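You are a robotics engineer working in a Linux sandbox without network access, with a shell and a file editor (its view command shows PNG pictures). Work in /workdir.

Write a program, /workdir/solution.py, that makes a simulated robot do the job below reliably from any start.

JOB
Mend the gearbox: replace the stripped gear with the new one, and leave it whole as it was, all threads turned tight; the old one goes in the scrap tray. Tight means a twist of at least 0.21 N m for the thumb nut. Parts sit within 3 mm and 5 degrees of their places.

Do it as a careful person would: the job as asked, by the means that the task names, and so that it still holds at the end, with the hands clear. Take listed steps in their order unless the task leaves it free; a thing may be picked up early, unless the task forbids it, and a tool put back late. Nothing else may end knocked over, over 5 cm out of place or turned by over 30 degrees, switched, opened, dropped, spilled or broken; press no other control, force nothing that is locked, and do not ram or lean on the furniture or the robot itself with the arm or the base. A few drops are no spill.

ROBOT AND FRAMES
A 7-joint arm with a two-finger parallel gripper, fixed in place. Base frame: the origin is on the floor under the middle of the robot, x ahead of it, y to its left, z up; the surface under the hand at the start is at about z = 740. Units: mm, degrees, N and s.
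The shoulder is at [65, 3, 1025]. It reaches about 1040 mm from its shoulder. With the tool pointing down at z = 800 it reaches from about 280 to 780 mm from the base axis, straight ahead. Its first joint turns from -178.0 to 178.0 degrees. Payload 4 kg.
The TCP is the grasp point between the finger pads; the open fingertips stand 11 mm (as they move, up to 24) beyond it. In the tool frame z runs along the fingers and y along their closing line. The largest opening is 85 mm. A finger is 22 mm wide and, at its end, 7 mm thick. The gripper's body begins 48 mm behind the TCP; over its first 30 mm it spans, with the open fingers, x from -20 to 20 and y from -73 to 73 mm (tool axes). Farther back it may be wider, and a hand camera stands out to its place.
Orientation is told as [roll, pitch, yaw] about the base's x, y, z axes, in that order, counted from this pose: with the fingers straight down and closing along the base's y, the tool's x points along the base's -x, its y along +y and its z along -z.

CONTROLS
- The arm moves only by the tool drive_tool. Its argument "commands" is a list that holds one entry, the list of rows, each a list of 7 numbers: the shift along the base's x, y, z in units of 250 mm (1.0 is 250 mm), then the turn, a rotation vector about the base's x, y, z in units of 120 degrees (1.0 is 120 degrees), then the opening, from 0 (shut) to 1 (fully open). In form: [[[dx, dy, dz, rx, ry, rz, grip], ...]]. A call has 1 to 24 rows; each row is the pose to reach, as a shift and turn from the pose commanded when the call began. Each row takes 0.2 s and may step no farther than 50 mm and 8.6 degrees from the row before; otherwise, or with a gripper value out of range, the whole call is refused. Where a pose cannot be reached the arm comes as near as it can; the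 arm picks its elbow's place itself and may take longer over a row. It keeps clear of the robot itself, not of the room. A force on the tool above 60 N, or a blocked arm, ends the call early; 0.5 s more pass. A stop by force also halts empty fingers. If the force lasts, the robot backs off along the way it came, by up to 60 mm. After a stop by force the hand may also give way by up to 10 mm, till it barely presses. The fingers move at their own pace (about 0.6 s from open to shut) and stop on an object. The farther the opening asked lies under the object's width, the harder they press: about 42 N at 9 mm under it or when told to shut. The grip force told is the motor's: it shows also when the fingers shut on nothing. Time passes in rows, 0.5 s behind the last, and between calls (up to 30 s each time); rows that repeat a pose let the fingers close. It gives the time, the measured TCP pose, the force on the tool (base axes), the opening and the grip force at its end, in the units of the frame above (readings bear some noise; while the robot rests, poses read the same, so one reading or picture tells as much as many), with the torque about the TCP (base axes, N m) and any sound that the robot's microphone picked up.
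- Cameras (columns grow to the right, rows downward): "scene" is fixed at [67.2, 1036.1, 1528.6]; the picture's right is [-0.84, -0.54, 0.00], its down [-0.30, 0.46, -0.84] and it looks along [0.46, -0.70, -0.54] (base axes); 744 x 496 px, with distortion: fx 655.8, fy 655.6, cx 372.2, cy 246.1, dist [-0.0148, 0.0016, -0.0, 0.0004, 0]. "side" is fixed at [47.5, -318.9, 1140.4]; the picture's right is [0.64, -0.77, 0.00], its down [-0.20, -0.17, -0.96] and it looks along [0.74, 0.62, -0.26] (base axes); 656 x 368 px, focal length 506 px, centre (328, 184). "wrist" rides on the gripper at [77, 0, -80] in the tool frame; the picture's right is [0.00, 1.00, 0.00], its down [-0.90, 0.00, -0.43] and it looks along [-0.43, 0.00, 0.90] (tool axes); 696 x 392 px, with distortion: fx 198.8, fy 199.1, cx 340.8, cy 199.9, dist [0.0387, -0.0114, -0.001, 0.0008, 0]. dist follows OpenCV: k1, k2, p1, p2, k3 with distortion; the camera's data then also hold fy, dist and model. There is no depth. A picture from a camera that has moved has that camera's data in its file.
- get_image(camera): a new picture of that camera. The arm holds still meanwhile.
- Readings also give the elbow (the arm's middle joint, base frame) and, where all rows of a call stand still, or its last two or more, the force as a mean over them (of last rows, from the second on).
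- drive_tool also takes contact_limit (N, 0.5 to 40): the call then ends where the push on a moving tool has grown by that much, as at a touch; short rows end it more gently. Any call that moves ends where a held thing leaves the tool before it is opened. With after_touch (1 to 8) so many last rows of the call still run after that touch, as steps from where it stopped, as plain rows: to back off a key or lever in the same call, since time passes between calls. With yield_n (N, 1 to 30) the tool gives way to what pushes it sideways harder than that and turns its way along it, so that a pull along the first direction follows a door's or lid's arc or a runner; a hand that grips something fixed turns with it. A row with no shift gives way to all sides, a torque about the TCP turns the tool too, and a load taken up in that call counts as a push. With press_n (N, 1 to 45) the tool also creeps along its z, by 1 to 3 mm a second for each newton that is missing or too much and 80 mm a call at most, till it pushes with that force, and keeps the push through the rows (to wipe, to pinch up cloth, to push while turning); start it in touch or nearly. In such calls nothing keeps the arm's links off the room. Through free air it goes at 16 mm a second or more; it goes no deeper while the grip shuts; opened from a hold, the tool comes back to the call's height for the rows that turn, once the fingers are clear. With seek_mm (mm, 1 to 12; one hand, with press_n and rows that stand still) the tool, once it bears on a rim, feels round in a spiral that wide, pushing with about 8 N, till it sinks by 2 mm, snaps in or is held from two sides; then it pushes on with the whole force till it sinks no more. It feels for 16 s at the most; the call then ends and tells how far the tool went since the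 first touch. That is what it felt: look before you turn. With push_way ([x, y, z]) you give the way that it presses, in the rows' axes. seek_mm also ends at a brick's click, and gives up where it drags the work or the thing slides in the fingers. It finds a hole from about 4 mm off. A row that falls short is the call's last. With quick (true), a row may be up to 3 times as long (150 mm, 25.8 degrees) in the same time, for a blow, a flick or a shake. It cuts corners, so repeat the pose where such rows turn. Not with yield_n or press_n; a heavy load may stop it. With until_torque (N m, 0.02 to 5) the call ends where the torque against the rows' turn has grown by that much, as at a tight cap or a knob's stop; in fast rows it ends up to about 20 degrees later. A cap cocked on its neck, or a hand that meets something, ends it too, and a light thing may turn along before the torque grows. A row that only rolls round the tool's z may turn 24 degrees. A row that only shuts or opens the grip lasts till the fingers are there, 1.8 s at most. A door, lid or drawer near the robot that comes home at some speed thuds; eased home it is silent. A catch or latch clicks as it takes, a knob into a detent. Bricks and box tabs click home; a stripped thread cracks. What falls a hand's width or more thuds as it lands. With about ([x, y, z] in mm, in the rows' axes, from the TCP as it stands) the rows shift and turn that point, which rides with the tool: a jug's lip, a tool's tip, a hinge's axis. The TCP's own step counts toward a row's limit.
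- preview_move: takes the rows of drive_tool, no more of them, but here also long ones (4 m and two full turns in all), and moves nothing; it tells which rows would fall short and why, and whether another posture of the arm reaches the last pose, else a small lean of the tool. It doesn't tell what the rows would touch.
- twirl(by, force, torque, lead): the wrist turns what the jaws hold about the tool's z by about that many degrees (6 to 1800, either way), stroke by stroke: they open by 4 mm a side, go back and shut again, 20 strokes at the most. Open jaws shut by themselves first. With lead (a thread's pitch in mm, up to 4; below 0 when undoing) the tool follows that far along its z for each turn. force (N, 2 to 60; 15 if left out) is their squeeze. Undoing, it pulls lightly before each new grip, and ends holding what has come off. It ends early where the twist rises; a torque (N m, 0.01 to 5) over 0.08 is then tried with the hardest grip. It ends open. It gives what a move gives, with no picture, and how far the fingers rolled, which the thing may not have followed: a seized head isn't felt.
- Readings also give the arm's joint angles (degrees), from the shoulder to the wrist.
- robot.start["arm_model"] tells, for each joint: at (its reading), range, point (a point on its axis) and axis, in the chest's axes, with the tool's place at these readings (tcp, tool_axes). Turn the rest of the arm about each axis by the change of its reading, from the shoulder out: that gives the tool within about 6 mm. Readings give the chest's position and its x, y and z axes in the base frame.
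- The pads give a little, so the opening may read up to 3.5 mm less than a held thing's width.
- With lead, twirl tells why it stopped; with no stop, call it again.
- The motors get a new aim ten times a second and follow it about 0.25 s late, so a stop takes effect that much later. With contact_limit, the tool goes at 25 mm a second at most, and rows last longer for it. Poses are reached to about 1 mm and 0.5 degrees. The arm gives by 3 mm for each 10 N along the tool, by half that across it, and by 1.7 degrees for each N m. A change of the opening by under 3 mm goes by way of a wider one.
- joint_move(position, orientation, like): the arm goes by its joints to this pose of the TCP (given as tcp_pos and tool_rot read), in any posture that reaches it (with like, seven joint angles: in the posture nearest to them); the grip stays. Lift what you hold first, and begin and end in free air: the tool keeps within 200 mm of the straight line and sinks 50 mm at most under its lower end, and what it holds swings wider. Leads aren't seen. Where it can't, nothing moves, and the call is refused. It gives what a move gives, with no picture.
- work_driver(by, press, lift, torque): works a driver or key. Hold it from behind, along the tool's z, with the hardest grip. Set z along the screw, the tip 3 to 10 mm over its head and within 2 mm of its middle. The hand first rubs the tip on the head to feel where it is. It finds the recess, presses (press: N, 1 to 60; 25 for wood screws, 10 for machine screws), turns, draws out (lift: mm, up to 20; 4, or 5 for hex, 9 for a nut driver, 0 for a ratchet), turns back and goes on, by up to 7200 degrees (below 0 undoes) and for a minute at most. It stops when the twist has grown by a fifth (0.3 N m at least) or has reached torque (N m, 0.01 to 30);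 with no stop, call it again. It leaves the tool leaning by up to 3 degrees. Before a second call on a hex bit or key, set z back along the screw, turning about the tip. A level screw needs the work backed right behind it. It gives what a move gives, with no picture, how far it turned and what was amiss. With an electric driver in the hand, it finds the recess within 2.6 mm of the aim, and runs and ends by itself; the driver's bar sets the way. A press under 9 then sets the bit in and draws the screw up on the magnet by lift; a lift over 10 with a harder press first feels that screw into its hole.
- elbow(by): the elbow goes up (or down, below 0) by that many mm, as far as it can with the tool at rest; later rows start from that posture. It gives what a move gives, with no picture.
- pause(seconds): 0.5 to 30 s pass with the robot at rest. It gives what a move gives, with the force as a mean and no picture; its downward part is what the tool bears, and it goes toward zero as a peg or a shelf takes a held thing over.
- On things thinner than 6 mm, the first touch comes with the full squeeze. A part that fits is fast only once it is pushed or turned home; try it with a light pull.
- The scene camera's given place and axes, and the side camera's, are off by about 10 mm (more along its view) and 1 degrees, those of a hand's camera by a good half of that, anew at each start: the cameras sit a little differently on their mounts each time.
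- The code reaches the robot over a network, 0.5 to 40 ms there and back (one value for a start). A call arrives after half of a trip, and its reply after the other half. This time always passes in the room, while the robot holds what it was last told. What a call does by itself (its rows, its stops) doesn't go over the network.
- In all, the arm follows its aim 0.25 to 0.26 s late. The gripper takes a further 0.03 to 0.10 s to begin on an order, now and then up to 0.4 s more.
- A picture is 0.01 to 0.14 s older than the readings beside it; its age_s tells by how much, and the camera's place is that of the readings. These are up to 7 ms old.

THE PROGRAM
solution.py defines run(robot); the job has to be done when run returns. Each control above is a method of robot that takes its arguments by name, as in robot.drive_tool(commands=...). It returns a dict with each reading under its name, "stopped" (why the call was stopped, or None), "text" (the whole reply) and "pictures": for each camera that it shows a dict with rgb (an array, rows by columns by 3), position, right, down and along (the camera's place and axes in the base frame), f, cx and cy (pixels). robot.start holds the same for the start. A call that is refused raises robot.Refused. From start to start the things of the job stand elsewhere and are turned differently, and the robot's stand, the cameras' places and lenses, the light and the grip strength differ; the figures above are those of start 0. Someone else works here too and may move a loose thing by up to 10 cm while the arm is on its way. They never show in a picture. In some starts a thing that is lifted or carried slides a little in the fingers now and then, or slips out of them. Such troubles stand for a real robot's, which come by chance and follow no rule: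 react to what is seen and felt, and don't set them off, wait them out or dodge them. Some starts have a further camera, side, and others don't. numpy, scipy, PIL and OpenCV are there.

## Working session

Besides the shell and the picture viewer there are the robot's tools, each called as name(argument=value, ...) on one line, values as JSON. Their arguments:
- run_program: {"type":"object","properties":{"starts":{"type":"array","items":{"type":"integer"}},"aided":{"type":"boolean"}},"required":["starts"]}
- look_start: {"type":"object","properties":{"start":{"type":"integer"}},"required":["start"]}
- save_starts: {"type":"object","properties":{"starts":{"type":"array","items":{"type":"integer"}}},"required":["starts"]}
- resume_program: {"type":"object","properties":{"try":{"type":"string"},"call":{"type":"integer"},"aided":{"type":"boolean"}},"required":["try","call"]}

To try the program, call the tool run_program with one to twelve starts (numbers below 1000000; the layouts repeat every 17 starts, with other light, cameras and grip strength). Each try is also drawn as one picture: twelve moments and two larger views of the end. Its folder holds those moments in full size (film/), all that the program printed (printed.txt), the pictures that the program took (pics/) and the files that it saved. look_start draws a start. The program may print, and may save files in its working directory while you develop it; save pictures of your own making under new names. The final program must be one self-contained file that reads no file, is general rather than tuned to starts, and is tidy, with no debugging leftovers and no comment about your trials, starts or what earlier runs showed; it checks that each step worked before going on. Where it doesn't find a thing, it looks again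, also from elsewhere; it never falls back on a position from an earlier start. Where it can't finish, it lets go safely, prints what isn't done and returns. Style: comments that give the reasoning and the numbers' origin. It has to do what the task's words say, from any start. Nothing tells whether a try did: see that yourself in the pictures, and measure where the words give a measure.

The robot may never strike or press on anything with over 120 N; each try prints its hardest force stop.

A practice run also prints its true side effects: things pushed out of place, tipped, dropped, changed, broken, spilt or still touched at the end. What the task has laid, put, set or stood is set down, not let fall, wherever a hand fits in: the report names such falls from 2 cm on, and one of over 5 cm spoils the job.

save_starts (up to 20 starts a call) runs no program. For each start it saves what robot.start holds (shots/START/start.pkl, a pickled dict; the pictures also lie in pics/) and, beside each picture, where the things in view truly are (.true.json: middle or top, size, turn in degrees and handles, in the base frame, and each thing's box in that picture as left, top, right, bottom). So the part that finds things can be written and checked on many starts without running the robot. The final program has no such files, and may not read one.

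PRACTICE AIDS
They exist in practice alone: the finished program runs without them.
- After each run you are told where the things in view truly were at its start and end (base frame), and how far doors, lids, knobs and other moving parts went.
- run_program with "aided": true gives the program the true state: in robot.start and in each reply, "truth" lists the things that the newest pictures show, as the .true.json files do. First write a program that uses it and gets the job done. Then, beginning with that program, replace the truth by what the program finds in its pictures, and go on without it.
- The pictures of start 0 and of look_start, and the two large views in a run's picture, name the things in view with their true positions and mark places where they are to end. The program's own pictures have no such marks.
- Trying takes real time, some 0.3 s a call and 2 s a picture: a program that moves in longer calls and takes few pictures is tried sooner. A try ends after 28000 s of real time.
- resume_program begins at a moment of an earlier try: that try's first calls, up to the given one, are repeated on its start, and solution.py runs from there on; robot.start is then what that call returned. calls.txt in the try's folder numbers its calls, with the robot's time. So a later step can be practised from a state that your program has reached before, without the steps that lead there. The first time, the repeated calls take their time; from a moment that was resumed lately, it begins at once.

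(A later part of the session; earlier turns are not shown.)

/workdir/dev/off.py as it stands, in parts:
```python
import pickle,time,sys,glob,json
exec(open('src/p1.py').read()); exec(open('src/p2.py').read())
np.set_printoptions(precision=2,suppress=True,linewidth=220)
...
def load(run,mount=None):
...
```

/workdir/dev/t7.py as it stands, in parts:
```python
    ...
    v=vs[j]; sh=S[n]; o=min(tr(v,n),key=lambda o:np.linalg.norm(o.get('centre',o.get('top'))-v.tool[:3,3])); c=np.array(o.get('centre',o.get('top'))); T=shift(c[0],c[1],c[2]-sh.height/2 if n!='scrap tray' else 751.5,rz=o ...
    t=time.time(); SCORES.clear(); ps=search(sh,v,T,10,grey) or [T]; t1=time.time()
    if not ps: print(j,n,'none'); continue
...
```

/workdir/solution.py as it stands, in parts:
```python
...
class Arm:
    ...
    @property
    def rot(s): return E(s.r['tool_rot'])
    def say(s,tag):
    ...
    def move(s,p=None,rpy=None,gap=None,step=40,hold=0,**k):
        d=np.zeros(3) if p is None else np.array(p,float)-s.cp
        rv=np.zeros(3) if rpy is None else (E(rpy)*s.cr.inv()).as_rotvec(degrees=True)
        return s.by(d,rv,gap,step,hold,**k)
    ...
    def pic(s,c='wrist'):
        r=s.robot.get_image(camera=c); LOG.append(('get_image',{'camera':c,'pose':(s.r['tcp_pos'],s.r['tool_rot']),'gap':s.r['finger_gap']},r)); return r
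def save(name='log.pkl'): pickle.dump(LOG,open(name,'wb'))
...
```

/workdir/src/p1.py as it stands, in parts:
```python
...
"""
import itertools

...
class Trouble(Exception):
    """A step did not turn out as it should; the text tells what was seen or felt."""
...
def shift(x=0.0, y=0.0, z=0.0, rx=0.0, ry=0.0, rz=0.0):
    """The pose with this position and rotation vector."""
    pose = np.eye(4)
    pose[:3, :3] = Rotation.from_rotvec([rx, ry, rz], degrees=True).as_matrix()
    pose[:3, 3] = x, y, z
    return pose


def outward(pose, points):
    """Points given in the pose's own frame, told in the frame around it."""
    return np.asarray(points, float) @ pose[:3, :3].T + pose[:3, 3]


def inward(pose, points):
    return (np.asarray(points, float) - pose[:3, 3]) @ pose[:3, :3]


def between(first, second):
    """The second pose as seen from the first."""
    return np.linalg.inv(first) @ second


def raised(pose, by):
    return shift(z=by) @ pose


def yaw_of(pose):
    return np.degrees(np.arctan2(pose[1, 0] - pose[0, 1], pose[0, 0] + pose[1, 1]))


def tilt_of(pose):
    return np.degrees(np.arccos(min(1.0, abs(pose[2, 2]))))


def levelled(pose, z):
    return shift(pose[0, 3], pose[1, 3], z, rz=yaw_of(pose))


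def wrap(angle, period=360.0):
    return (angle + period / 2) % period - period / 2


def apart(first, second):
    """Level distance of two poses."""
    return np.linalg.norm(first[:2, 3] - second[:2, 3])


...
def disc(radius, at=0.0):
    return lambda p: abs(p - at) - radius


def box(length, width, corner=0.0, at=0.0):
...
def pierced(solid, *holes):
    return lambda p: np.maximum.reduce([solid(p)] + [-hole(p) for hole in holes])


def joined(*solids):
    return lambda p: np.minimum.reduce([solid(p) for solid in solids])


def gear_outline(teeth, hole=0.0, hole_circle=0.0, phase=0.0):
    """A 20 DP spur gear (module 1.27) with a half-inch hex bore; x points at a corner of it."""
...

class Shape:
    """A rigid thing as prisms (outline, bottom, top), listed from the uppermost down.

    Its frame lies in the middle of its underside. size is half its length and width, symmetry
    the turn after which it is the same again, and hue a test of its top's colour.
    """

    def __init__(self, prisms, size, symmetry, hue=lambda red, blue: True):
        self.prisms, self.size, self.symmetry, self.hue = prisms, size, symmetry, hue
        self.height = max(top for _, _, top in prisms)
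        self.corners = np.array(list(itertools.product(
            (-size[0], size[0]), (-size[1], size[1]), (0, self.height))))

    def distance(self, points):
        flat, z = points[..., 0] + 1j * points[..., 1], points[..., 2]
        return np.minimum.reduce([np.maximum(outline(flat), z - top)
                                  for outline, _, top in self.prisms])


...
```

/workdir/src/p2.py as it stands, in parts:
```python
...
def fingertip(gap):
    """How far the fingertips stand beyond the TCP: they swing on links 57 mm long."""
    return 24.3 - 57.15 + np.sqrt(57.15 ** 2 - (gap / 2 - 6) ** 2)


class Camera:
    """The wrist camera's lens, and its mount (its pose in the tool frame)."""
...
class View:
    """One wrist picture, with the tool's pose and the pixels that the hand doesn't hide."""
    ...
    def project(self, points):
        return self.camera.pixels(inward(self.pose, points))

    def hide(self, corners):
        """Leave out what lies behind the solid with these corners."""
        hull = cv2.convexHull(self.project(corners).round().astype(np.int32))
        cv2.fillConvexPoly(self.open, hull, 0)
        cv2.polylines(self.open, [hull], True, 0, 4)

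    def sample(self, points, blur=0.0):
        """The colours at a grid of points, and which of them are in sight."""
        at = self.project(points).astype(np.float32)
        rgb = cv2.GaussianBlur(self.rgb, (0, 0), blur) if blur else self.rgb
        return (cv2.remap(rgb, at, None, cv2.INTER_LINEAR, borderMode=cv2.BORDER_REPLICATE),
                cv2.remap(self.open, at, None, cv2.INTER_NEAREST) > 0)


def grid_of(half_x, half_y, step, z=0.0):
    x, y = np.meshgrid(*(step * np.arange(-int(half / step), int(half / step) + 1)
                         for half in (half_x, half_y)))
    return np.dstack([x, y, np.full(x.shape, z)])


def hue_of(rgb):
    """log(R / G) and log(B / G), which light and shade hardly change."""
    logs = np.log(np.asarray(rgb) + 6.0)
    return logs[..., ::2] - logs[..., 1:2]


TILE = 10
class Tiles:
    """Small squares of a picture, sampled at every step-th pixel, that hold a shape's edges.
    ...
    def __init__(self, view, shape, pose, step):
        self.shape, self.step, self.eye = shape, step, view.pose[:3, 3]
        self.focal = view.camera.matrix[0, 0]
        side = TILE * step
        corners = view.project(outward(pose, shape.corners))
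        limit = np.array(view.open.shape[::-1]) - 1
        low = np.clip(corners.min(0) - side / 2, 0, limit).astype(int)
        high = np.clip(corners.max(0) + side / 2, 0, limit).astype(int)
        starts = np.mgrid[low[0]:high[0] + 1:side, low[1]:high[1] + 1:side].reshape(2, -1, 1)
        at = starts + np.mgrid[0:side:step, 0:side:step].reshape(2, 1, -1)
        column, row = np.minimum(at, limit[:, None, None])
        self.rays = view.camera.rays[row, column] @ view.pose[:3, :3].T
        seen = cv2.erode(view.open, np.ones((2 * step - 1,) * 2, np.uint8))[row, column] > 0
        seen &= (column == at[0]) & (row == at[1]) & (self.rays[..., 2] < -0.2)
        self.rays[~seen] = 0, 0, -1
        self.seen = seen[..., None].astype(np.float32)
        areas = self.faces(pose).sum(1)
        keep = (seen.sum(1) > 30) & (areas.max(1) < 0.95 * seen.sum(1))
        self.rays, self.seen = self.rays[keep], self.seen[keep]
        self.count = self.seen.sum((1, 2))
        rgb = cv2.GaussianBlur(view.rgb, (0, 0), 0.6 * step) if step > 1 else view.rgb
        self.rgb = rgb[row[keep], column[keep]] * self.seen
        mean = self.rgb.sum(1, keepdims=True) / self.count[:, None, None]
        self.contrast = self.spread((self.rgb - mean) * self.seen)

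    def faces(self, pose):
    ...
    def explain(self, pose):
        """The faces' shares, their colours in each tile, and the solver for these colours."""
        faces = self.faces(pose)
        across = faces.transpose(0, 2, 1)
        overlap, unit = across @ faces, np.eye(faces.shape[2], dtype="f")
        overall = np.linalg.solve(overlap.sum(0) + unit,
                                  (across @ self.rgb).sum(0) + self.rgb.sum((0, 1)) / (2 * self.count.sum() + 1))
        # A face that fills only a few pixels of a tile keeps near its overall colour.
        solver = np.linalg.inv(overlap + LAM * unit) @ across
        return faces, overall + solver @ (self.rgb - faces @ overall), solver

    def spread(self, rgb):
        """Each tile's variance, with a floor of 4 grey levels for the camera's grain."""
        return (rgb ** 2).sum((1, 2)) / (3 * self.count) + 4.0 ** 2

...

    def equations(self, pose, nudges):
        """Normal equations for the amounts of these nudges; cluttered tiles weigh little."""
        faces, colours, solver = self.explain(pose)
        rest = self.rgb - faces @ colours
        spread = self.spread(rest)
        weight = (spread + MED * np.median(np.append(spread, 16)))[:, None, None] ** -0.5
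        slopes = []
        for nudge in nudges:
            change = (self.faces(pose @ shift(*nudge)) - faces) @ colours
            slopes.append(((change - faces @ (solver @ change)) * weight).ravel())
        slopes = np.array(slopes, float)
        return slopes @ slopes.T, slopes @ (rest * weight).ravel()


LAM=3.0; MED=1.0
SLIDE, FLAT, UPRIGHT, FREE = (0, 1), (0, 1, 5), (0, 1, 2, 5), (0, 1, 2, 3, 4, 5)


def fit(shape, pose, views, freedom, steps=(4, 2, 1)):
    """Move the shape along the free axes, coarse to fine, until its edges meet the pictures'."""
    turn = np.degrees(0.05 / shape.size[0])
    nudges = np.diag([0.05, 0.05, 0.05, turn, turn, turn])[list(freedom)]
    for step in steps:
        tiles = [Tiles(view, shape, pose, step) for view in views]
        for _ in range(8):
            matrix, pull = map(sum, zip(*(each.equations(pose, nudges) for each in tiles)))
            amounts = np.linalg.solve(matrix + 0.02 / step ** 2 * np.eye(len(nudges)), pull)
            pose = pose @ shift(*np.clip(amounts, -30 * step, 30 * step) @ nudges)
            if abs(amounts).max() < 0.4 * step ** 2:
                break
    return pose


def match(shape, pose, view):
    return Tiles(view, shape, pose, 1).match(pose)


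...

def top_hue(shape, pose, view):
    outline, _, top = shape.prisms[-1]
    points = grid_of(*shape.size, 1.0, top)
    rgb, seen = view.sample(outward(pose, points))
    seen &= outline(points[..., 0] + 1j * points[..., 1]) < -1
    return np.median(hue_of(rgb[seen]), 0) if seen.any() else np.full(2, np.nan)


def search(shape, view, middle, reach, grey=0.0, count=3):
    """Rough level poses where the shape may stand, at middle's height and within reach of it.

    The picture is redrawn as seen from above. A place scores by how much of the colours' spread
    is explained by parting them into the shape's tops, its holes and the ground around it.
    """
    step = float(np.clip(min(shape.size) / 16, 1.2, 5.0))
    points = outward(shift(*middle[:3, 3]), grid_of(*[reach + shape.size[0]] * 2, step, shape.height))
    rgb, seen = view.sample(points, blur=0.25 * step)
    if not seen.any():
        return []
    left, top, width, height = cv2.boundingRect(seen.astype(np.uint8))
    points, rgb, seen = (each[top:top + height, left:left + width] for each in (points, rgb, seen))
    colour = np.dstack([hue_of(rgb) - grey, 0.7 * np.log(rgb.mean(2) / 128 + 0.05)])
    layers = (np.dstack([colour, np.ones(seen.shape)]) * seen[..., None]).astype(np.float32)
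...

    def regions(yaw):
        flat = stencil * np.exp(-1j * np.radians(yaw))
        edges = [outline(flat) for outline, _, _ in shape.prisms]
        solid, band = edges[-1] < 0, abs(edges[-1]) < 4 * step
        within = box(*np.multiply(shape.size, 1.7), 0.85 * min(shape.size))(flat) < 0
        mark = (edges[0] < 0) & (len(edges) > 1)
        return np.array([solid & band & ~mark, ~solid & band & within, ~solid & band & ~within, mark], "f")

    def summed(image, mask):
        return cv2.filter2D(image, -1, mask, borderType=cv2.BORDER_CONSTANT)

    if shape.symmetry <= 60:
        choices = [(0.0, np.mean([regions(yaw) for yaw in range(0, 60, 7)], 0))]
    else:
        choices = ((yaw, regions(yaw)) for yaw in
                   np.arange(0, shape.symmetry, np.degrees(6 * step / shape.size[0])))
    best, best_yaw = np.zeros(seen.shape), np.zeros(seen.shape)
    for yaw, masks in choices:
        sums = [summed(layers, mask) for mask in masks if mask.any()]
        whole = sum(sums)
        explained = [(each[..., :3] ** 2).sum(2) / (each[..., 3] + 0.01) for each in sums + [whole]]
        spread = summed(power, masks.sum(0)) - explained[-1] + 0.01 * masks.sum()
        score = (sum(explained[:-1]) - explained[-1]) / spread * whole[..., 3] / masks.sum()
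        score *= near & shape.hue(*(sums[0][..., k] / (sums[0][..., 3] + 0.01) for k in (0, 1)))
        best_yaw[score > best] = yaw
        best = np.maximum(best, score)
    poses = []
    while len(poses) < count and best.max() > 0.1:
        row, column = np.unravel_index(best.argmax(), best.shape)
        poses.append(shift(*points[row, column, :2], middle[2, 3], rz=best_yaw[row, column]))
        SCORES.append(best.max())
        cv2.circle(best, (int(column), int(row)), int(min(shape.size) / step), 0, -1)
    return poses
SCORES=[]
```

View /workdir/pics/a.png

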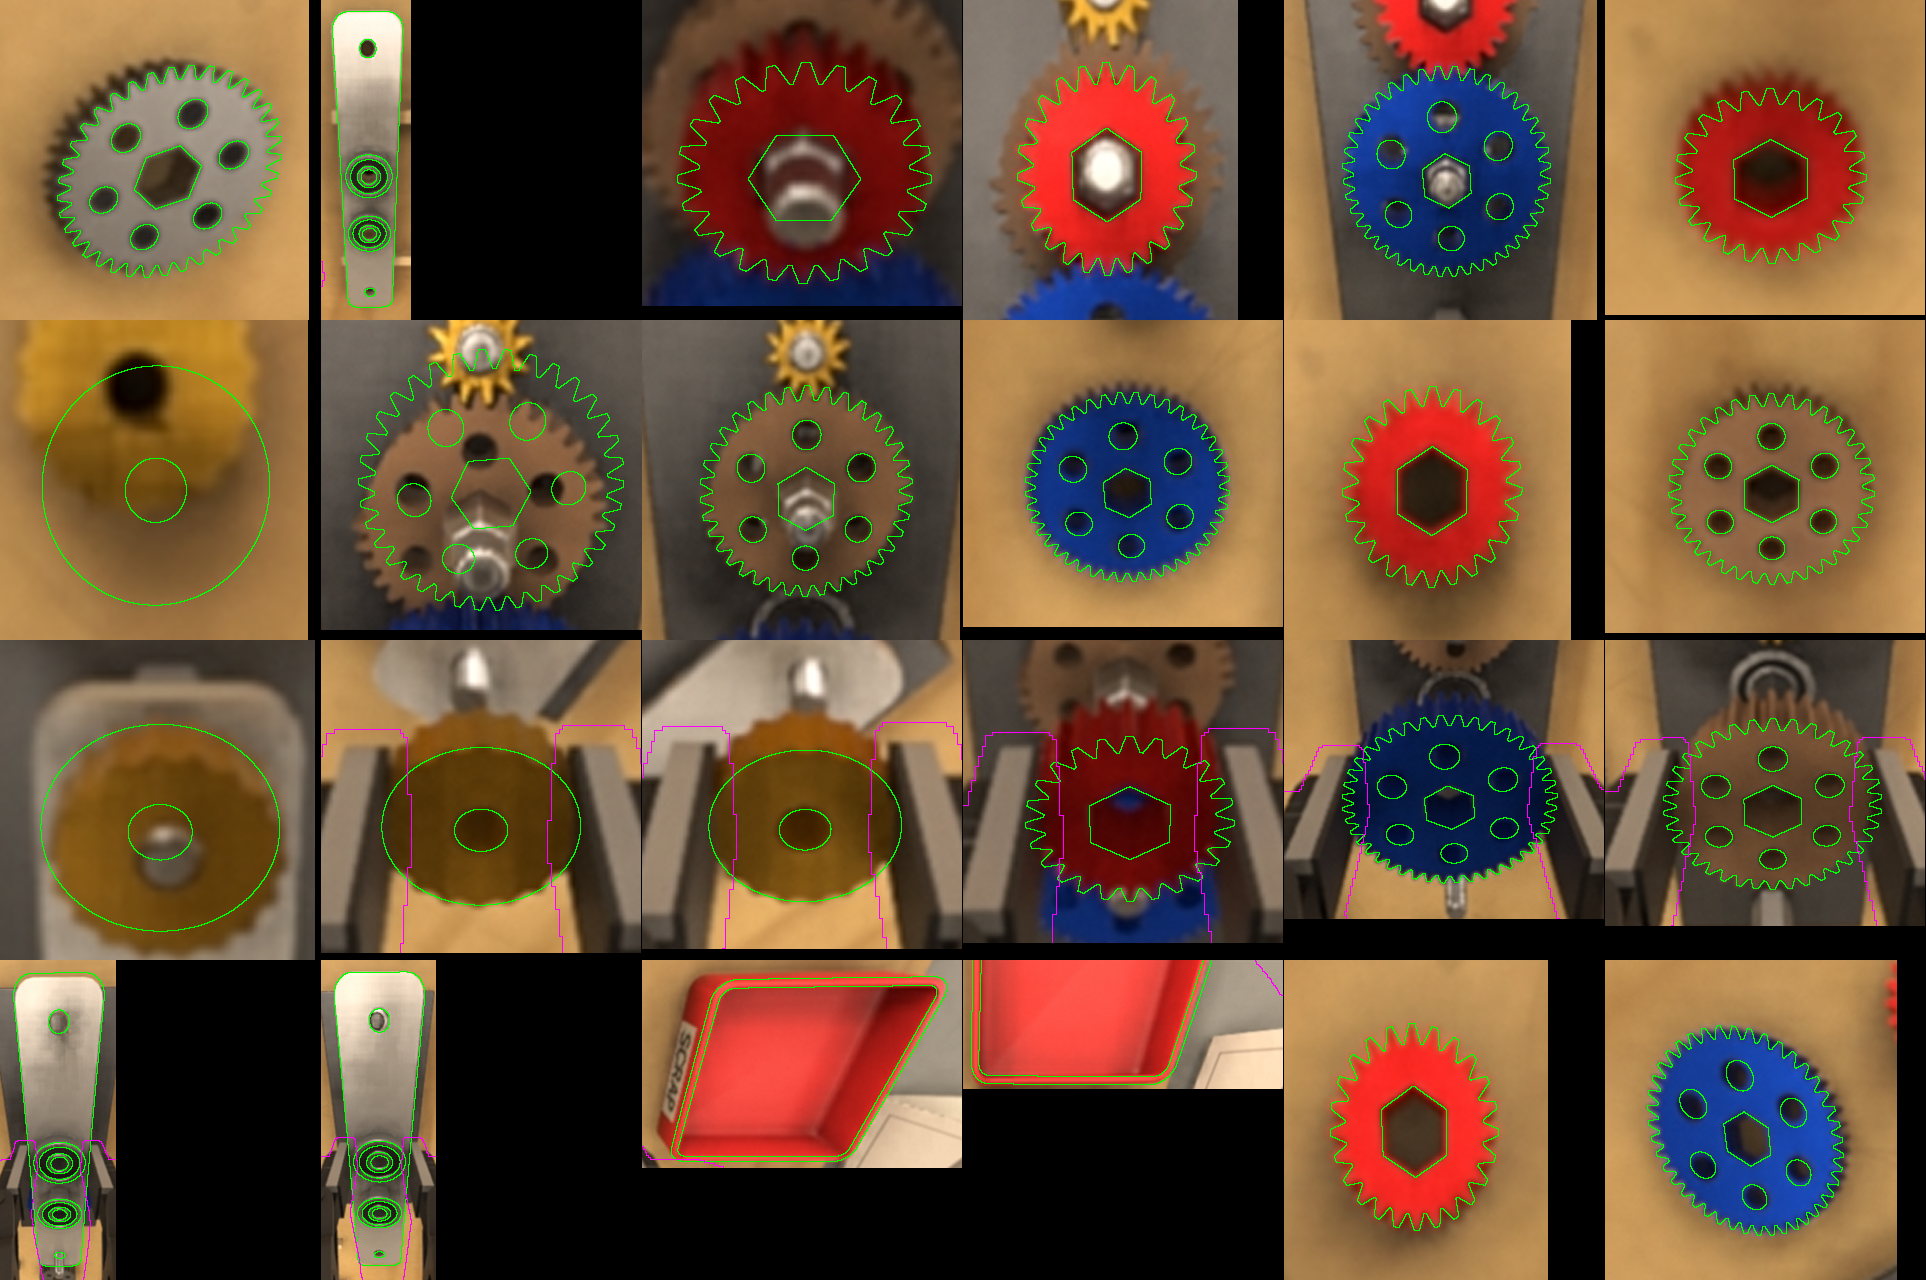

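```bash
cd /workdir && python3 - <<'E'
import json,numpy as np,glob,pickle
for s in range(17):
    T={}
    for f in glob.glob(f'shots/{s}/pics/*.true.json'):
        d=json.load(open(f)); d=d if isinstance(d,list) else d.get('things',d)
        for o in d: T[o['name']]=o
    c=np.array(T['gearbox cover']['centre']); g=np.array(T['new gear']['centre'])
    print(s,c[:2],'stud reach %.0f'%np.hypot(c[0]-60,abs(c[1])+86),'gear u,v',(g-c)[[1,0]],'%.0f'%np.hypot(g[0]-60,g[1]))
L=pickle.load(open('runs/004_start2/log.pkl','rb'))
for i,(n,k,r) in enumerate(L):
    if k.get('contact_limit')==4: print(i,r['tcp_pos'],r['force'],bool(r['stopped']),L[i-1][2]['tcp_pos'],L[i-1][2]['force'],r['finger_gap'],r['finger_force'])
E
grep -E "cover|nut" runs/005_start2/printed.txt | cut -c1-190 | head -20
```

```text
0 [640. 210.] stud reach 651 gear u,v [-222.  104.] 684
1 [690.  10.] stud reach 637 gear u,v [-269.  102.] 776
2 [640. -90.] stud reach 606 gear u,v [-211.   -1.] 653
3 [640. -90.] stud reach 606 gear u,v [ 29. 102.] 685
4 [640.  60.] stud reach 598 gear u,v [-287.   38.] 658
5 [640. -40.] stud reach 594 gear u,v [33. 97.] 677
6 [690.  60.] stud reach 647 gear u,v [-240.    2.] 657
7 [690. -40.] stud reach 642 gear u,v [-180.   17.] 683
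8 [690. -40.] stud reach 642 gear u,v [ 28. 111.] 741
9 [690. -40.] stud reach 642 gear u,v [-100.   80.] 724
10 [640.  10.] stud reach 588 gear u,v [-151.   83.] 678
11 [690.  60.] stud reach 647 gear u,v [-245.   61.] 715
12 [640. -40.] stud reach 594 gear u,v [-134.   85.] 687
13 [640. -90.] stud reach 606 gear u,v [-213.   30.] 681
14 [740. 110.] stud reach 708 gear u,v [-172.  -32.] 651
15 [ 640. -190.] stud reach 642 gear u,v [-137.  -85.] 593
16 [640.  10.] stud reach 588 gear u,v [-157.   56.] 653
27 [640.2, -176.5, 834.5] [0.6, -0.4, -1.0] True [640.3, -176.6, 834.5] [-2.8, -0.1, 0.9] 27.7 14.7
32 [640.7, -176.7, 837.2] [-4.2, 1.5, -0.4] True [640.0, -176.6, 835.0] [-3.9, 2.4, 2.2] 27.4 14.2
37 [640.5, -177.7, 839.0] [0.1, 0.0, 0.1] False [640.7, -177.3, 836.5] [1.4, 0.4, -0.4] 27.6 13.7
70 [639.3, -3.6, 834.5] [-1.3, 0.3, 0.2] True [639.3, -3.6, 834.5] [-2.8, 3.8, 0.7] 27.4 15.3
75 [639.7, -3.7, 835.6] [0.4, 0.4, 0.1] True [639.7, -3.6, 835.6] [0.2, 0.4, 1.6] 27.8 12.8
80 [639.9, -3.9, 837.0] [1.4, -2.4, -1.7] False [640.2, -4.1, 834.8] [0.1, -1.4, 2.5] 28.1 12.9
111 gearbox cover 0 0 0 short 11.2 t 417.5 [640.1, -81.8, 824.2] [0.1, 0.4, -90.3] F [0.5, -1.1, 0.2] T [0.07, 0.0, 0.01] gap 36.0 34.7 j7 75.6 [] STOP
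114 gearbox cover 1 0 0 short 11.0 t 420.8 [640.0, -81.8, 824.0] [-0.2, -0.3, -89.6] F [-1.5, -0.9, 0.0] T [0.01, 0.02, 0.03] gap 36.0 35.4 j7 75.9 [] STOP
117 gearbox cover 2 0 0 short 11.8 t 424.2 [641.5, -81.6, 824.8] [0.2, -0.2, -90.5] F [-0.6, -1.2, -0.5] T [-0.02, -0.02, -0.08] gap 36.0 34.4 j7 75.4 [] STOP
120 gearbox cover 3 0 0 short 11.6 t 427.4 [642.5, -81.9, 824.6] [-0.5, 0.0, -90.5] F [-3.2, 0.6, -0.1] T [-0.03, 0.03, -0.29] gap 36.0 35.2 j7 75.9 [] STOP
123 gearbox cover 0 2 0 short 11.5 t 430.7 [640.9, -81.6, 824.5] [0.1, 0.0, -89.6] F [-2.4, -1.9, 0.5] T [0.0, 0.1, -0.21] gap 36.0 35.2 j7 76.5 [] STOP
126 gearbox cover 0 0 1 short -0.9 t 434.8 [639.8, -81.1, 812.1] [-0.1, -0.5, -88.9] F [-3.9, -1.6, 1.3] T [0.04, 0.03, -0.11] gap 36.0 34.3 j7 76.5 [] STOP
129 gearbox cover 0 0 0.01 short 11.2 t 438.3 [641.0, -82.1, 824.2] [0.3, 0.8, -90.0] F [-0.3, 0.0, 0.2] T [0.05, 0.0, -0.02] gap 36.0 34.9 j7 77.0 [] STOP
   TRUE [('gearbox cover', [641.0, -91.0, 814.0], -90.0, 6)]
   TRUE [('gearbox cover', [641.0, -91.0, 813.0], -90.0, 7)]
140 thumb nut 0 0 0 short 11.0 t 448.0 [640.8, -3.6, 846.8] [-0.1, -0.3, -90.0] F [-0.8, -0.3, 0.9] T [0.08, 0.01, 0.0] gap 27.6 34.9 j7 69.7 [] STOP
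143 thumb nut 1 0 0 short 9.9 t 450.7 [640.2, -3.1, 845.7] [0.2, 0.2, -90.0] F [-0.5, 0.4, 0.2] T [-0.01, -0.01, 0.02] gap 27.6 34.5 j7 69.8 [] STOP
146 thumb nut 2 0 0 short 5.2 t 453.7 [641.7, -3.9, 841.0] [0.2, 0.2, -90.0] F [-0.2, 0.7, 0.9] T [0.01, 0.02, 0.0] gap 27.6 34.1 j7 69.9 [] STOP
149 thumb nut 3 0 0 short 5.1 t 456.6 [643.8, -3.6, 840.9] [0.0, -0.3, -89.5] F [-0.1, -0.9, 0.1] T [0.04, 0.05, -0.02] gap 27.6 35.6 j7 70.3 [] STOP
152 thumb nut 0 0 0.01 short 5.2 t 459.5 [639.0, -4.0, 841.0] [-0.5, 0.0, -90.1] F [-0.1, 0.2, 1.2] T [0.03, 0.04, -0.01] gap 27.6 34.8 j7 70.1 [] STOP
   TRUE [('thumb nut', [546.0, 66.0, 758.0], 112.0, 0), ('thumb nut', [639.0, -6.0, 823.0], -158.0, 1)]
   TRUE [('thumb nut', [546.0, 66.0, 758.0], 112.0, 0), ('thumb nut', [638.0, -4.0, 815.0], 82.0, 0)]
   TRUE [('thumb nut', [546.0, 66.0, 758.0], 112.0, 0), ('thumb nut', [638.0, -4.0, 814.0], -143.0, 0)]
   TRUE [('thumb nut', [546.0, 66.0, 758.0], 112.0, 0), ('thumb nut', [638.0, -4.0, 812.0], -98.0, 0)]
   TRUE [('thumb nut', [546.0, 66.0, 758.0], 112.0, 0), ('thumb nut', [638.0, -4.0, 809.0], -53.0, 0)]
   TRUE [('thumb nut', [546.0, 66.0, 758.0], 112.0, 0), ('thumb nut', [639.0, -4.0, 808.0], 132.0, 0)]
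```

```bash
cd /workdir && python3 - <<'E'
s=open('src/p1.py').read()
a=s.index("class Shape:")
s=s[:a]+'''def nut_outline(p):
    """The thumb nut has 18 shallow lobes and a plain-looking bore."""
    radius = abs(p)
    return np.maximum(radius - 14.4 - 0.5 * np.cos(18 * np.arctan2(p.imag, p.real)), 3.9 - radius)


class Shape:
    """A rigid thing as prisms (outline, bottom, top), listed from the uppermost down.

    Its frame lies in the middle of its underside. size is half its length and width, symmetry
    the turn after which it is the same again, and hue a test of its colour.
    """

    def __init__(self, prisms, size, symmetry, hue=lambda red, blue: True):
        self.prisms, self.size, self.symmetry, self.hue = prisms, size, symmetry, hue
        self.round = symmetry <= 60
        self.height = max(top for _, _, top in prisms)
        self.corners = np.array(list(itertools.product(
            (-size[0], size[0]), (-size[1], size[1]), (0, self.height))))

    def distance(self, points):
        flat, z = points[..., 0] + 1j * points[..., 1], points[..., 2]
        return np.minimum.reduce([np.maximum(outline(flat), z - top)
                                  for outline, _, top in self.prisms])


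# The kit's sizes, measured with the calibrated camera; heights count from the board's top.
SHAFT_A, SHAFT_B, PINION, STUD = 16.5, -25.4, 47.0, 86.0    # places along the gearbox
LOWER_GEAR, UPPER_GEAR, COVER_LEVEL, NUT_LEVEL = 17.9, 30.2, 44.4, 49.5    # undersides
SHAFT_TOP, SEAL_LEVEL, STUD_TOP = 52.5, 57.5, 64.2
GEAR_THICK, PLATE_THICK, BOARD_THICK, RAIL_HEIGHT, TRAY_FLOOR = 12.3, 12.7, 11.5, 10.0, 3.5
PITCH, THREAD = 1.25, 8.75  # M8 studs; a seated nut is seven turns down its thread
TABLE_Z = 740.0             # as the task tells it; only a first guess for the search


# Hue tests get log(R / G) and log(B / G), balanced on the gearbox's bare metal.
def is_grey(red, blue):
    return (abs(red) < 0.2) & (abs(blue) < 0.25) & (red - blue < 0.25)


def is_brown(red, blue):
    return (red > 0.1) & (red < 0.7) & (red - blue > 0.25) & (blue > -0.6)


def is_red(red, blue):
    return (red > 0.55) & (blue > -0.5)


def is_blue(red, blue):
    return blue - red > 0.6


def is_yellowish(red, blue):
    return (red < 0.55) & (blue < -0.2)


NEW_GEAR = Shape([(gear_outline(36, 3.1, 14.2), 0, GEAR_THICK)], (24, 24), 60, is_grey)
OLD_GEAR = Shape(NEW_GEAR.prisms, (24, 24), 60, is_brown)
LARGE_GEAR = Shape([(gear_outline(42, 3.7, 16.3, np.pi / 42), 0, GEAR_THICK)], (28, 28), 60, is_blue)
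SMALL_GEAR = Shape([(gear_outline(24), 0, GEAR_THICK)], (16.5, 16.5), 60, is_red)
NUT = Shape([(nut_outline, 0, 14.0)], (15, 15), 20, is_yellowish)
SEAL = Shape([(pierced(disc(11.3), disc(7.2)), 0, 0)], (11.3, 11.3), 1)   # a bearing's black ring
COVER = Shape([
    (joined(*(pierced(disc(11.3, at), disc(7.2, at)) for at in (SHAFT_A, SHAFT_B))), 13.1, 13.1),
    (joined(*(pierced(disc(14.3, at), disc(4.8, at)) for at in (SHAFT_A, SHAFT_B))), 5.1, 13.1),
    (pierced(box(204, 36, 8), disc(4.3, STUD), disc(4.3, -STUD)), 0, 5.1)], (102, 18), 360, is_grey)
PLATE = Shape([(box(209, 79), 0, PLATE_THICK)], (105, 40), 180)
FRAME = Shape([(joined(disc(8, STUD), disc(8, -STUD)), 0, STUD_TOP),
               (joined(disc(7.4, SHAFT_A), disc(7.4, SHAFT_B)), 0, SHAFT_TOP),
               (joined(disc(9, PINION), disc(10.5, SHAFT_B)), 0, UPPER_GEAR),
               *PLATE.prisms], (105, 40), 360)
TRAY = Shape([(pierced(box(110, 110, 10), box(102, 102, 6)), TRAY_FLOOR, 28.0),
              (box(106, 106, 10), 0, TRAY_FLOOR)], (55, 55), 90, is_red)
RAILS = Shape([(joined(box(8, 60, at=55), box(8, 60, at=-55)), 0, RAIL_HEIGHT)], (59, 30), 180)
BOARD = Shape([(box(800, 300), -BOARD_THICK, 0)], (400, 150), 180, is_yellowish)
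RAILS_ON_BOARD = shift(-250, 60)    # the cover's rest is part of the board; y points at the robot
'''
open('src/p1.py','w').write(s)

s=open('src/p2.py').read()
s=s.replace('''        mean = self.rgb.sum(1, keepdims=True) / self.count[:, None, None]
        self.contrast = self.spread((self.rgb - mean) * self.seen)
''','''        self.contrast = self.roughness(self.rgb)
''')
a=s.index("    def spread(self, rgb):"); b=s.index("    def equations(")
s=s[:a]+'''    def roughness(self, rgb):
        """Each tile's squared steps over two samples, with a floor for the camera's grain."""
        rgb, seen = rgb.reshape(-1, TILE, TILE, 3), self.seen.reshape(-1, TILE, TILE, 1)
        across = (rgb[:, 2:] - rgb[:, :-2]) * seen[:, 2:] * seen[:, :-2]
        down = (rgb[:, :, 2:] - rgb[:, :, :-2]) * seen[:, :, 2:] * seen[:, :, :-2]
        return ((across ** 2).sum((1, 2, 3)) + (down ** 2).sum((1, 2, 3))) / (6 * self.count) + 4

    def match(self, pose):
        """The share of the tiles' edges that the shape explains, from 0 to 1."""
        faces, colours, _ = self.explain(pose)
        share = 1 - self.roughness(self.rgb - faces @ colours) / self.contrast
        return float(np.maximum(share, 0) @ self.count / (self.count.sum() + 100))

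'''+s[b:]
s=s.replace('''        spread = self.spread(rest)
        weight = (spread + MED * np.median(np.append(spread, 16)))[:, None, None] ** -0.5
''','''        spread = (rest ** 2).sum((1, 2)) / (3 * self.count) + 16
        weight = (spread + np.median(np.append(spread, 16)))[:, None, None] ** -0.5
''').replace("LAM * unit","3 * unit").replace("LAM=3.0; MED=1.0\n","")
s=s.replace('''        overall = np.linalg.solve(overlap.sum(0) + unit,
                                  (across @ self.rgb).sum(0) + self.rgb.sum((0, 1)) / (2 * self.count.sum() + 1))
''','''        overall = np.linalg.solve(overlap.sum(0) + unit, (across @ self.rgb).sum(0) + 60)
''')
s=s.replace('''def fit(shape, pose, views, freedom, steps=(4, 2, 1)):''','''def fit(shape, pose, views, freedom, steps=(1,)):''')
a=s.index("def match(shape"); b=s.index("def top_hue")
s=s[:a]+'''def match(shape, pose, views):
    return np.mean([Tiles(view, shape, pose, 1).match(pose) for view in views])


def best_of(shape, poses, views):
    return max(poses, key=lambda pose: match(shape, pose, views))


def settle(shape, rough, views, freedom):
    """The best fit near a rough pose.

    Coarse steps reach farther but are drawn to shadows, so fits with and without them compete.
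    Round things are tried at every turn, since their teeth would hold a fit one tooth off.
    """
    poses = []
    for coarse in ((), (2,), (4, 2)):
        pose = fit(shape, rough, views, SLIDE if shape.round else FLAT, coarse)
        if shape.round:
            tiles = [Tiles(view, shape, pose, 1) for view in views]
            pose = max((pose @ shift(rz=turn) for turn in np.arange(0, shape.symmetry, 2.5)),
                       key=lambda turned: sum(each.match(turned) for each in tiles))
        poses.append(fit(shape, pose, views, freedom))
    pose = best_of(shape, poses, views)
    if shape is SMALL_GEAR:     # only its bore tells one tooth from the next
        pose = best_of(shape, [pose @ shift(rz=turn) for turn in (0, 15, 30, 45)], views)
    return fit(shape, pose, views, freedom)


'''+s[b:]
s=s.replace("step = float(np.clip(min(shape.size) / 16, 1.2, 5.0))","step = float(np.clip(np.sqrt(np.prod(shape.size)) / 18, 1.2, 6.0))")
a=s.index("    def regions(yaw):"); b=s.index("        sums = [summed(")
s=s[:a]+'''    def summed(image, mask):
        return cv2.filter2D(image, -1, mask, borderType=cv2.BORDER_CONSTANT)

    best, best_yaw = np.zeros(seen.shape), np.zeros(seen.shape)
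    for yaw in np.arange(0, shape.symmetry, np.degrees(5 * step / shape.size[0])):
        flat = stencil * np.exp(-1j * np.radians(yaw))
        edges = [outline(flat) for outline, _, _ in shape.prisms]
        solid, band = edges[-1] < 0, abs(edges[-1]) < 4 * step
        within = box(*np.multiply(shape.size, 1.7), 0.85 * min(shape.size))(flat) < 0
        mark = (edges[0] < 0) & (len(edges) > 1)
        masks = np.array([solid & band & ~mark, mark, ~solid & band & within,
                          ~solid & band & ~within & ~mark], np.float32)
'''+s[b:]
open('src/p2.py','w').write(s)
E
cat > src/p3.py <<'E'


# ---------------------------------------------------------------- moving

DOWN = np.diag([-1.0, 1.0, -1.0, 1.0])      # the tool's axes with the fingers straight down
WIDE_OPEN = 85.0


def tool_pose(point, yaw, lean_x=0.0, lean_y=0.0):
    return shift(*point, lean_x, lean_y) @ shift(rz=yaw) @ DOWN


def bearing(pose):
    return np.degrees(np.arctan2(pose[1, 3], pose[0, 3]))


def tool_numbers(pose):
    """Position, yaw and lean of a tool pose.

    The last joint's stops lie where the camera faces the robot, so the yaw is counted from there
    and a move between two yaws never runs into them.
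    """
    yaw = bearing(pose) + (yaw_of(pose @ DOWN) - bearing(pose)) % 360
    lean = Rotation.from_matrix((pose @ DOWN @ shift(rz=-yaw))[:3, :3]).as_rotvec(degrees=True)
    return np.array([*pose[:3, 3], yaw, *lean[:2]])


def hand_points(*gaps):
    """Points on the fingers at these openings, and on the body, camera and wrist (tool frame)."""
    points = (list(itertools.product((-20, 20), (0, 36, 73), (-48,)))
              + list(itertools.product((60, 100), (0, 45), (-62, -100)))
              + list(itertools.product((-45, 45), (45,), (-110, -200))))
    for gap in gaps:
        tip = fingertip(gap)
        for x in (-11, -5, 0, 5, 11):
            points += [(x, gap / 2, tip), (x, gap / 2 + 7, tip), (x, gap / 2 + 8, tip - 14),
                       (1.3 * x, gap / 2 + 20, tip - 24), (1.8 * x, gap / 2 + 38, tip - 46)]
    return np.concatenate([points, np.multiply(points, (1, -1, 1))])


class Hand:
    """The arm, the gripper and the wrist camera.

    Rows count from the commanded pose, which no reading tells, and each move ends a fresh half
    millimetre beside it. So the commanded pose (aim) is kept here, and averaged with readings.
    """

    def __init__(self, robot):
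        self.robot = robot
        self.read(robot.start)
        self.forget_aim()
        self.opening = WIDE_OPEN
        self.camera = Camera(robot.start["pictures"]["wrist"], self.pose)
        model = robot.start["arm_model"]
        joints = np.array(model["point"])
        self.shoulder = robot.start["chest position"] + np.array([*joints[0, :2], joints[1, 2]])
        self.length = np.linalg.norm(model["tcp"] - joints[5])
        self.stretch = np.linalg.norm(joints[3] - joints[1]) + np.linalg.norm(joints[5] - joints[3])

    def read(self, reply):
        self.pose = shift(*reply["tcp_pos"])
        self.pose[:3, :3] = Rotation.from_euler("xyz", reply["tool_rot"], degrees=True).as_matrix()
        self.pose = self.pose @ DOWN
        self.force = np.array(reply.get("mean force", reply["force"]))
        self.twist = reply["ft_torque"][2]
        self.gap = reply["finger_gap"]

    def forget_aim(self):
        self.aim, self.readings = self.pose, 1

    def spare_reach(self, pose):
        """How much farther the wrist could go out; the elbow needs 8 mm to stay bent."""
        wrist = outward(pose, (0, 0, -self.length))
        return self.stretch - 8 - np.linalg.norm(wrist - self.shoulder)

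    def drawn_in(self, pose):
        """The pose, moved toward the robot until it is in easy reach."""
        for _ in range(60):
            if self.spare_reach(pose) < 8:
                pose = shift(*-0.01 * pose[:2, 3]) @ pose
        return pose

    def swing_to(self, point):
        """Go by the joints, elbow up, camera on the far side: the last joint is then mid-range."""
        self.read(self.robot.joint_move(position=list(point), orientation=[0, 0, 180],
                                        like=[0, 35, 0, 60, 0, 85, 0]))
        self.forget_aim()

    def drive(self, rows, **limits):
        """Run rows of (shift in mm, turn in degrees, gap); tell whether a limit ended them."""
        rows, start = np.array(rows, float), self.aim
        units = [250] * 3 + [120] * 3 + [WIDE_OPEN]
        reply = self.robot.drive_tool(commands=[(rows / units).tolist()], **limits)
        self.read(reply)
        self.opening, why, done = rows[-1, 6], reply["stopped"] or "", rows[-1, :6]
        touched = "as was asked" in why
        if touched:     # guarded moves are straight, and the aim stays on their line
            done = done * ((self.pose - start)[:3, 3] @ done[:3]) / (done[:3] @ done[:3] + 1e-9)
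        self.aim = shift(0, 0, 0, *done[3:]) @ start
        self.aim[:3, 3] = start[:3, 3] + done[:3]
        miss = between(self.aim, self.pose)
        miss = np.append(miss[:3, 3], Rotation.from_matrix(miss[:3, :3]).as_rotvec(degrees=True))
        note("drive", len(rows), limits, tool_numbers(self.pose), "miss", miss, "F", self.force, "Tz", self.twist, "gap", self.gap, why[:70])  # DEV
        if touched:
            return True
        if why or abs(miss).max() > 6:
            self.forget_aim()
            if "torque grew" in why:
                return True
            raise Trouble(why or "the arm fell short of its aim")
        if np.linalg.norm(self.force) < 2 and done.any():
            self.readings = min(self.readings + 1, 12)
            self.aim = self.aim @ shift(*miss / self.readings)
        return False

    def go(self, *goals, speed=200.0, gap=None, rest=0, **limits):
        """Move in straight lines through the goals; tell whether a touch ended the move."""
        path, start = [], tool_numbers(self.aim)
        for goal in map(tool_numbers, goals):
            way = goal - start
            count = 1 + int(max(np.linalg.norm(way[:3]) / (0.2 * speed), np.linalg.norm(way[3:]) / 7.5))
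            path += list(np.linspace(start, goal, count + 1)[1:])
            start = goal
        path = [tool_pose(each[:3], *each[3:]) for each in path + [start] * rest]
        for first in range(0, len(path), 24):
            rows = [[*(pose - self.aim)[:3, 3],
                     *Rotation.from_matrix(pose[:3, :3] @ self.aim[:3, :3].T).as_rotvec(degrees=True),
                     self.opening if gap is None else gap] for pose in path[first:first + 24]]
            if self.drive(rows, **limits):
                return True
        return False

    def grip(self, gap):
        self.drive([[0, 0, 0, 0, 0, 0, gap]])

    def roll(self, angle, step=23.5, **limits):
        """Turn about the upright tool's own axis, which may go faster than other moves."""
        turns = np.linspace(0, angle, 2 + int(abs(angle) / step))[1:]
        return self.drive([[0, 0, 0, *(-turn * self.aim[:3, 2]), self.opening] for turn in turns],
                          **limits)

    def look(self):
        rgb = self.robot.get_image(camera="wrist")["pictures"]["wrist"]["rgb"]
        return View(self.camera, rgb, self.pose, self.gap)
E
cat > src/p4.py <<'E'


# ---------------------------------------------------------------- knowing where things are

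TRAVEL = 108.0      # TCP height at which a held part clears the studs by 17 mm
WORK_YAW = 270.0    # fingers closing across the gearbox; the camera stays clear of the leaflet
SEEN = 0.25         # a true fit explains more of the edges than this, a chance one much less


class Thing:
    """A loose thing. A part also has a width for the fingers and a seat in the gearbox."""

    def __init__(self, name, shape, width=0.0, seat=None, post_top=SHAFT_TOP):
        self.name, self.shape, self.width = name, shape, width
        self.seat, self.post_top = seat, post_top
        self.pose = None        # where it was last seen, put or lost
        self.fitted = False     # known to sit in its seat


class Bench:
    """What stands where, and the looking that keeps it up to date."""

    def __init__(self, hand):
        self.hand = hand
        self.nuts = [Thing("thumb nut", NUT, 28.5, shift(at, 0, NUT_LEVEL), STUD_TOP)
                     for at in (-STUD, STUD)]
        self.cover = Thing("cover", COVER, 36, shift(0, 0, COVER_LEVEL), STUD_TOP)
        self.small = Thing("small gear", SMALL_GEAR, 29.5, shift(SHAFT_A, 0, UPPER_GEAR))
        self.large = Thing("large gear", LARGE_GEAR, 52, shift(SHAFT_B, 0, UPPER_GEAR))
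        self.old = Thing("stripped gear", OLD_GEAR, 44.5, shift(SHAFT_A, 0, LOWER_GEAR))
        self.new = Thing("new gear", NEW_GEAR, 44.5, self.old.seat)
        self.tray = Thing("scrap tray", TRAY)
        self.things = [*self.nuts, self.cover, self.small, self.large, self.old, self.new, self.tray]
        self.gearbox = self.board = self.rails = None
        self.level = TABLE_Z + BOARD_THICK      # the board's top
        self.grey = np.zeros(2)                 # the hue that this camera gives bare metal
        self.recent = []                        # the last few views

    def travel(self, goal, **options):
        """Go up, over and down, passing above everything on the board."""
        high = [raised(pose, max(0.0, self.level + TRAVEL - pose[2, 3])) for pose in (self.hand.aim, goal)]
        stops = [self.hand.aim, *high, goal]
        self.hand.go(*[b for a, b in zip(stops, stops[1:]) if b is goal or abs(a - b).max() > 3], **options)

    def look_from(self, pose):
        # A picture may be 0.14 s old, so the arm rests a row before it.
        self.travel(self.hand.drawn_in(pose), gap=WIDE_OPEN, rest=1)
        return self.look()

    def look(self):
        self.recent = self.recent[-5:] + [self.hand.look()]
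        return self.recent[-1]

    # The first look round

    def survey(self):
        """Find the gearbox and calibrate on it, then find the board and what lies on it."""
        for point in ((620, 0), (560, 220), (560, -220), (450, 0)):
            self.hand.swing_to((*point, TABLE_Z + 300))
            guess = self.spot_bearings(self.hand.look(), shift(*point, self.level), 550)
            if guess:
                break
        else:
            raise Trouble("no gearbox in sight")
        self.calibrate(guess[0])
        for part in self.things[:-2]:
            part.fitted = True
        self.move_gearbox(self.gearbox)
        overview = self.look_from(self.station(0, -60, 290))
        self.find_board(overview)
        for thing in (self.tray, self.new):
            thing.pose = next(self.sightings(thing), None)
            if thing.pose is None:
                raise Trouble(f"no {thing.name} in sight")
            check(thing)  # DEV
        return True

    def spot_bearings(self, view, middle, reach):
        """The gearbox's pose and its two seals' poses: black rings at the shafts' distance, with
        the blue gear under one. Wood on both sides tells it from its print on the leaflet."""
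        seals = search(SEAL, view, raised(middle, SEAL_LEVEL), reach, count=5)
        for second, first in itertools.permutations(range(len(seals)), 2):
            pair = seals[first], seals[second]
            along = (pair[0] - pair[1])[:2, 3]
            if not 0.75 < np.linalg.norm(along) / (SHAFT_A - SHAFT_B) < 1.25:
                continue
            pose = shift(*pair[0][:3, 3], rz=np.degrees(np.arctan2(along[1], along[0])))
            pose = pose @ shift(-SHAFT_A, 0, -SEAL_LEVEL)

            def hues(x, y, z, *half):
                rgb, seen = view.sample(outward(pose @ shift(x, y, z), grid_of(*half, 2.0)))
                return hue_of(rgb[seen] if seen.any() else np.ones((1, 3)))

            grey = np.median(hues(-4, 0, SEAL_LEVEL, 34, 12), 0)
            blue_a, blue_b = (is_blue(*(hues(x, 0, UPPER_GEAR + GEAR_THICK, 16, 34) - grey).T).mean()
                              for x in (SHAFT_A, SHAFT_B))
            wood = min(is_yellowish(*(hues(0, y, 0, 100, 20) - grey).T).mean() for y in (-75, 75))
            if blue_b > max(0.03, blue_a) and wood > 0.3:
                return pose, pair
        return None

    def calibrate(self, guess):
        """Solve for the camera's mount and the gearbox's pose from many views of the seals.

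        Turns show the mount's sideways error, leans its height, and shifts its roll.
        """
        camera, sights, views = self.hand.camera, [], []
        self.gearbox, unknowns = guess, np.zeros(10)

        def errors(values):
            camera.mount = camera.told_mount @ shift(*values[:6])
            self.gearbox = guess @ shift(*values[6:9], rz=values[9])
            seals = outward(self.gearbox, [(SHAFT_A, 0, SEAL_LEVEL), (SHAFT_B, 0, SEAL_LEVEL)])
            # The told figures hold the answer in place until there are views enough.
            doubt = 0.15 * values / [15, 15, 15, 1.5, 1.5, 1.5, 50, 50, 10, 20]
            return np.concatenate([(view.project(seals) - pixels).ravel()
                                   for view, pixels in zip(views, sights)] + [doubt])

        for x, y, height, *turns in (
                (-20, 0, 170, 180), (-20, 100, 120, 180), (-20, -100, 120, 180), (-70, 0, 110, 180),
                (0, 0, 110, 180, 0, -22), (0, 0, 115, 180, 22), (0, 0, 115, 180, -22),
                (0, 0, 110, 135), (0, 0, 110, 90), (0, 60, 110, 90), (0, 0, 110, 225),
                (-70, -40, 110, 270), (0, -60, 110, 270), (0, 0, 110, 270)):
            point = self.gearbox[:3, 3] + (x, y, height)
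            view = self.look_from(tool_pose(point, *turns))
            found = self.spot_bearings(view, self.gearbox, 70)
            if found:
                views.append(view)
                sights.append(view.project([fit(SEAL, seal, [view], (0, 1, 2), (1, 1))[:3, 3]
                                            for seal in found[1]]))
                unknowns = least_squares(errors, unknowns, loss="soft_l1", f_scale=0.2).x
                errors(unknowns)
            if not views or abs(unknowns[8]) > 30:
                raise Trouble("the gearbox's bearings are not where they seemed to be")
        note("calibrated", len(views), unknowns, np.linalg.norm(errors(unknowns)[:-10].reshape(-1, 2), axis=1)); keep("mount", camera.mount); keep("gearbox", self.gearbox)  # DEV
        if len(views) < 10 or np.percentile(abs(errors(unknowns)), 85) > 0.8:
            raise Trouble("the views of the gearbox disagree")
        self.level = self.gearbox[2, 3]
        strips = np.concatenate([grid_of(90, 2, 2.0, PLATE_THICK) + (0, y, 0) for y in (-34, 34)])
        rgb, seen = views[-1].sample(outward(self.gearbox, strips))
        self.grey = np.median(hue_of(rgb[seen]), 0)

    def station(self, left, ahead, height):
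        """A pose for a wide look, placed from the board's middle (at first from the gearbox)."""
        middle = self.gearbox if self.board is None else self.board
        return tool_pose(middle[:3, 3] + (ahead, left, height), 180, 0, -12)

    def find_board(self, view):
        seeds = search(BOARD, view, self.gearbox, 200, self.grey, count=1)
        if not seeds:
            raise Trouble("no board under the gearbox")
        board = settle(BOARD, seeds[0], [view], FLAT)
        self.board = board if inward(board, (0, 0, 0))[1] > 0 else board @ shift(rz=180)
        view = self.look_from(tool_pose(outward(self.board @ RAILS_ON_BOARD, (0, 30, 150)), 180))
        rails = fit(RAILS, self.board @ RAILS_ON_BOARD, [view], FLAT, (2, 1))
        note("board", numbers(self.board), "rails", numbers(between(self.board, rails)), match(RAILS, rails, [view]))  # DEV
        self.rails = rails if match(RAILS, rails, [view]) > SEEN else self.board @ RAILS_ON_BOARD

    # Following the gearbox, which stands loose on the board

    def move_gearbox(self, pose):
        self.gearbox = pose
        for part in self.things:
            if part.fitted:
                part.pose = pose @ part.seat

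    def track_gearbox(self, views):
        """Measure the base plate's place anew; tell whether it is still about where it was."""
        views = [view.without(thing for thing in self.things if thing.pose is not None) for view in views]
        pose = settle(PLATE, self.gearbox, views, FLAT)
        note("plate", numbers(pose), "moved", numbers(between(self.gearbox, pose)), match(PLATE, pose, views[-1:]))  # DEV
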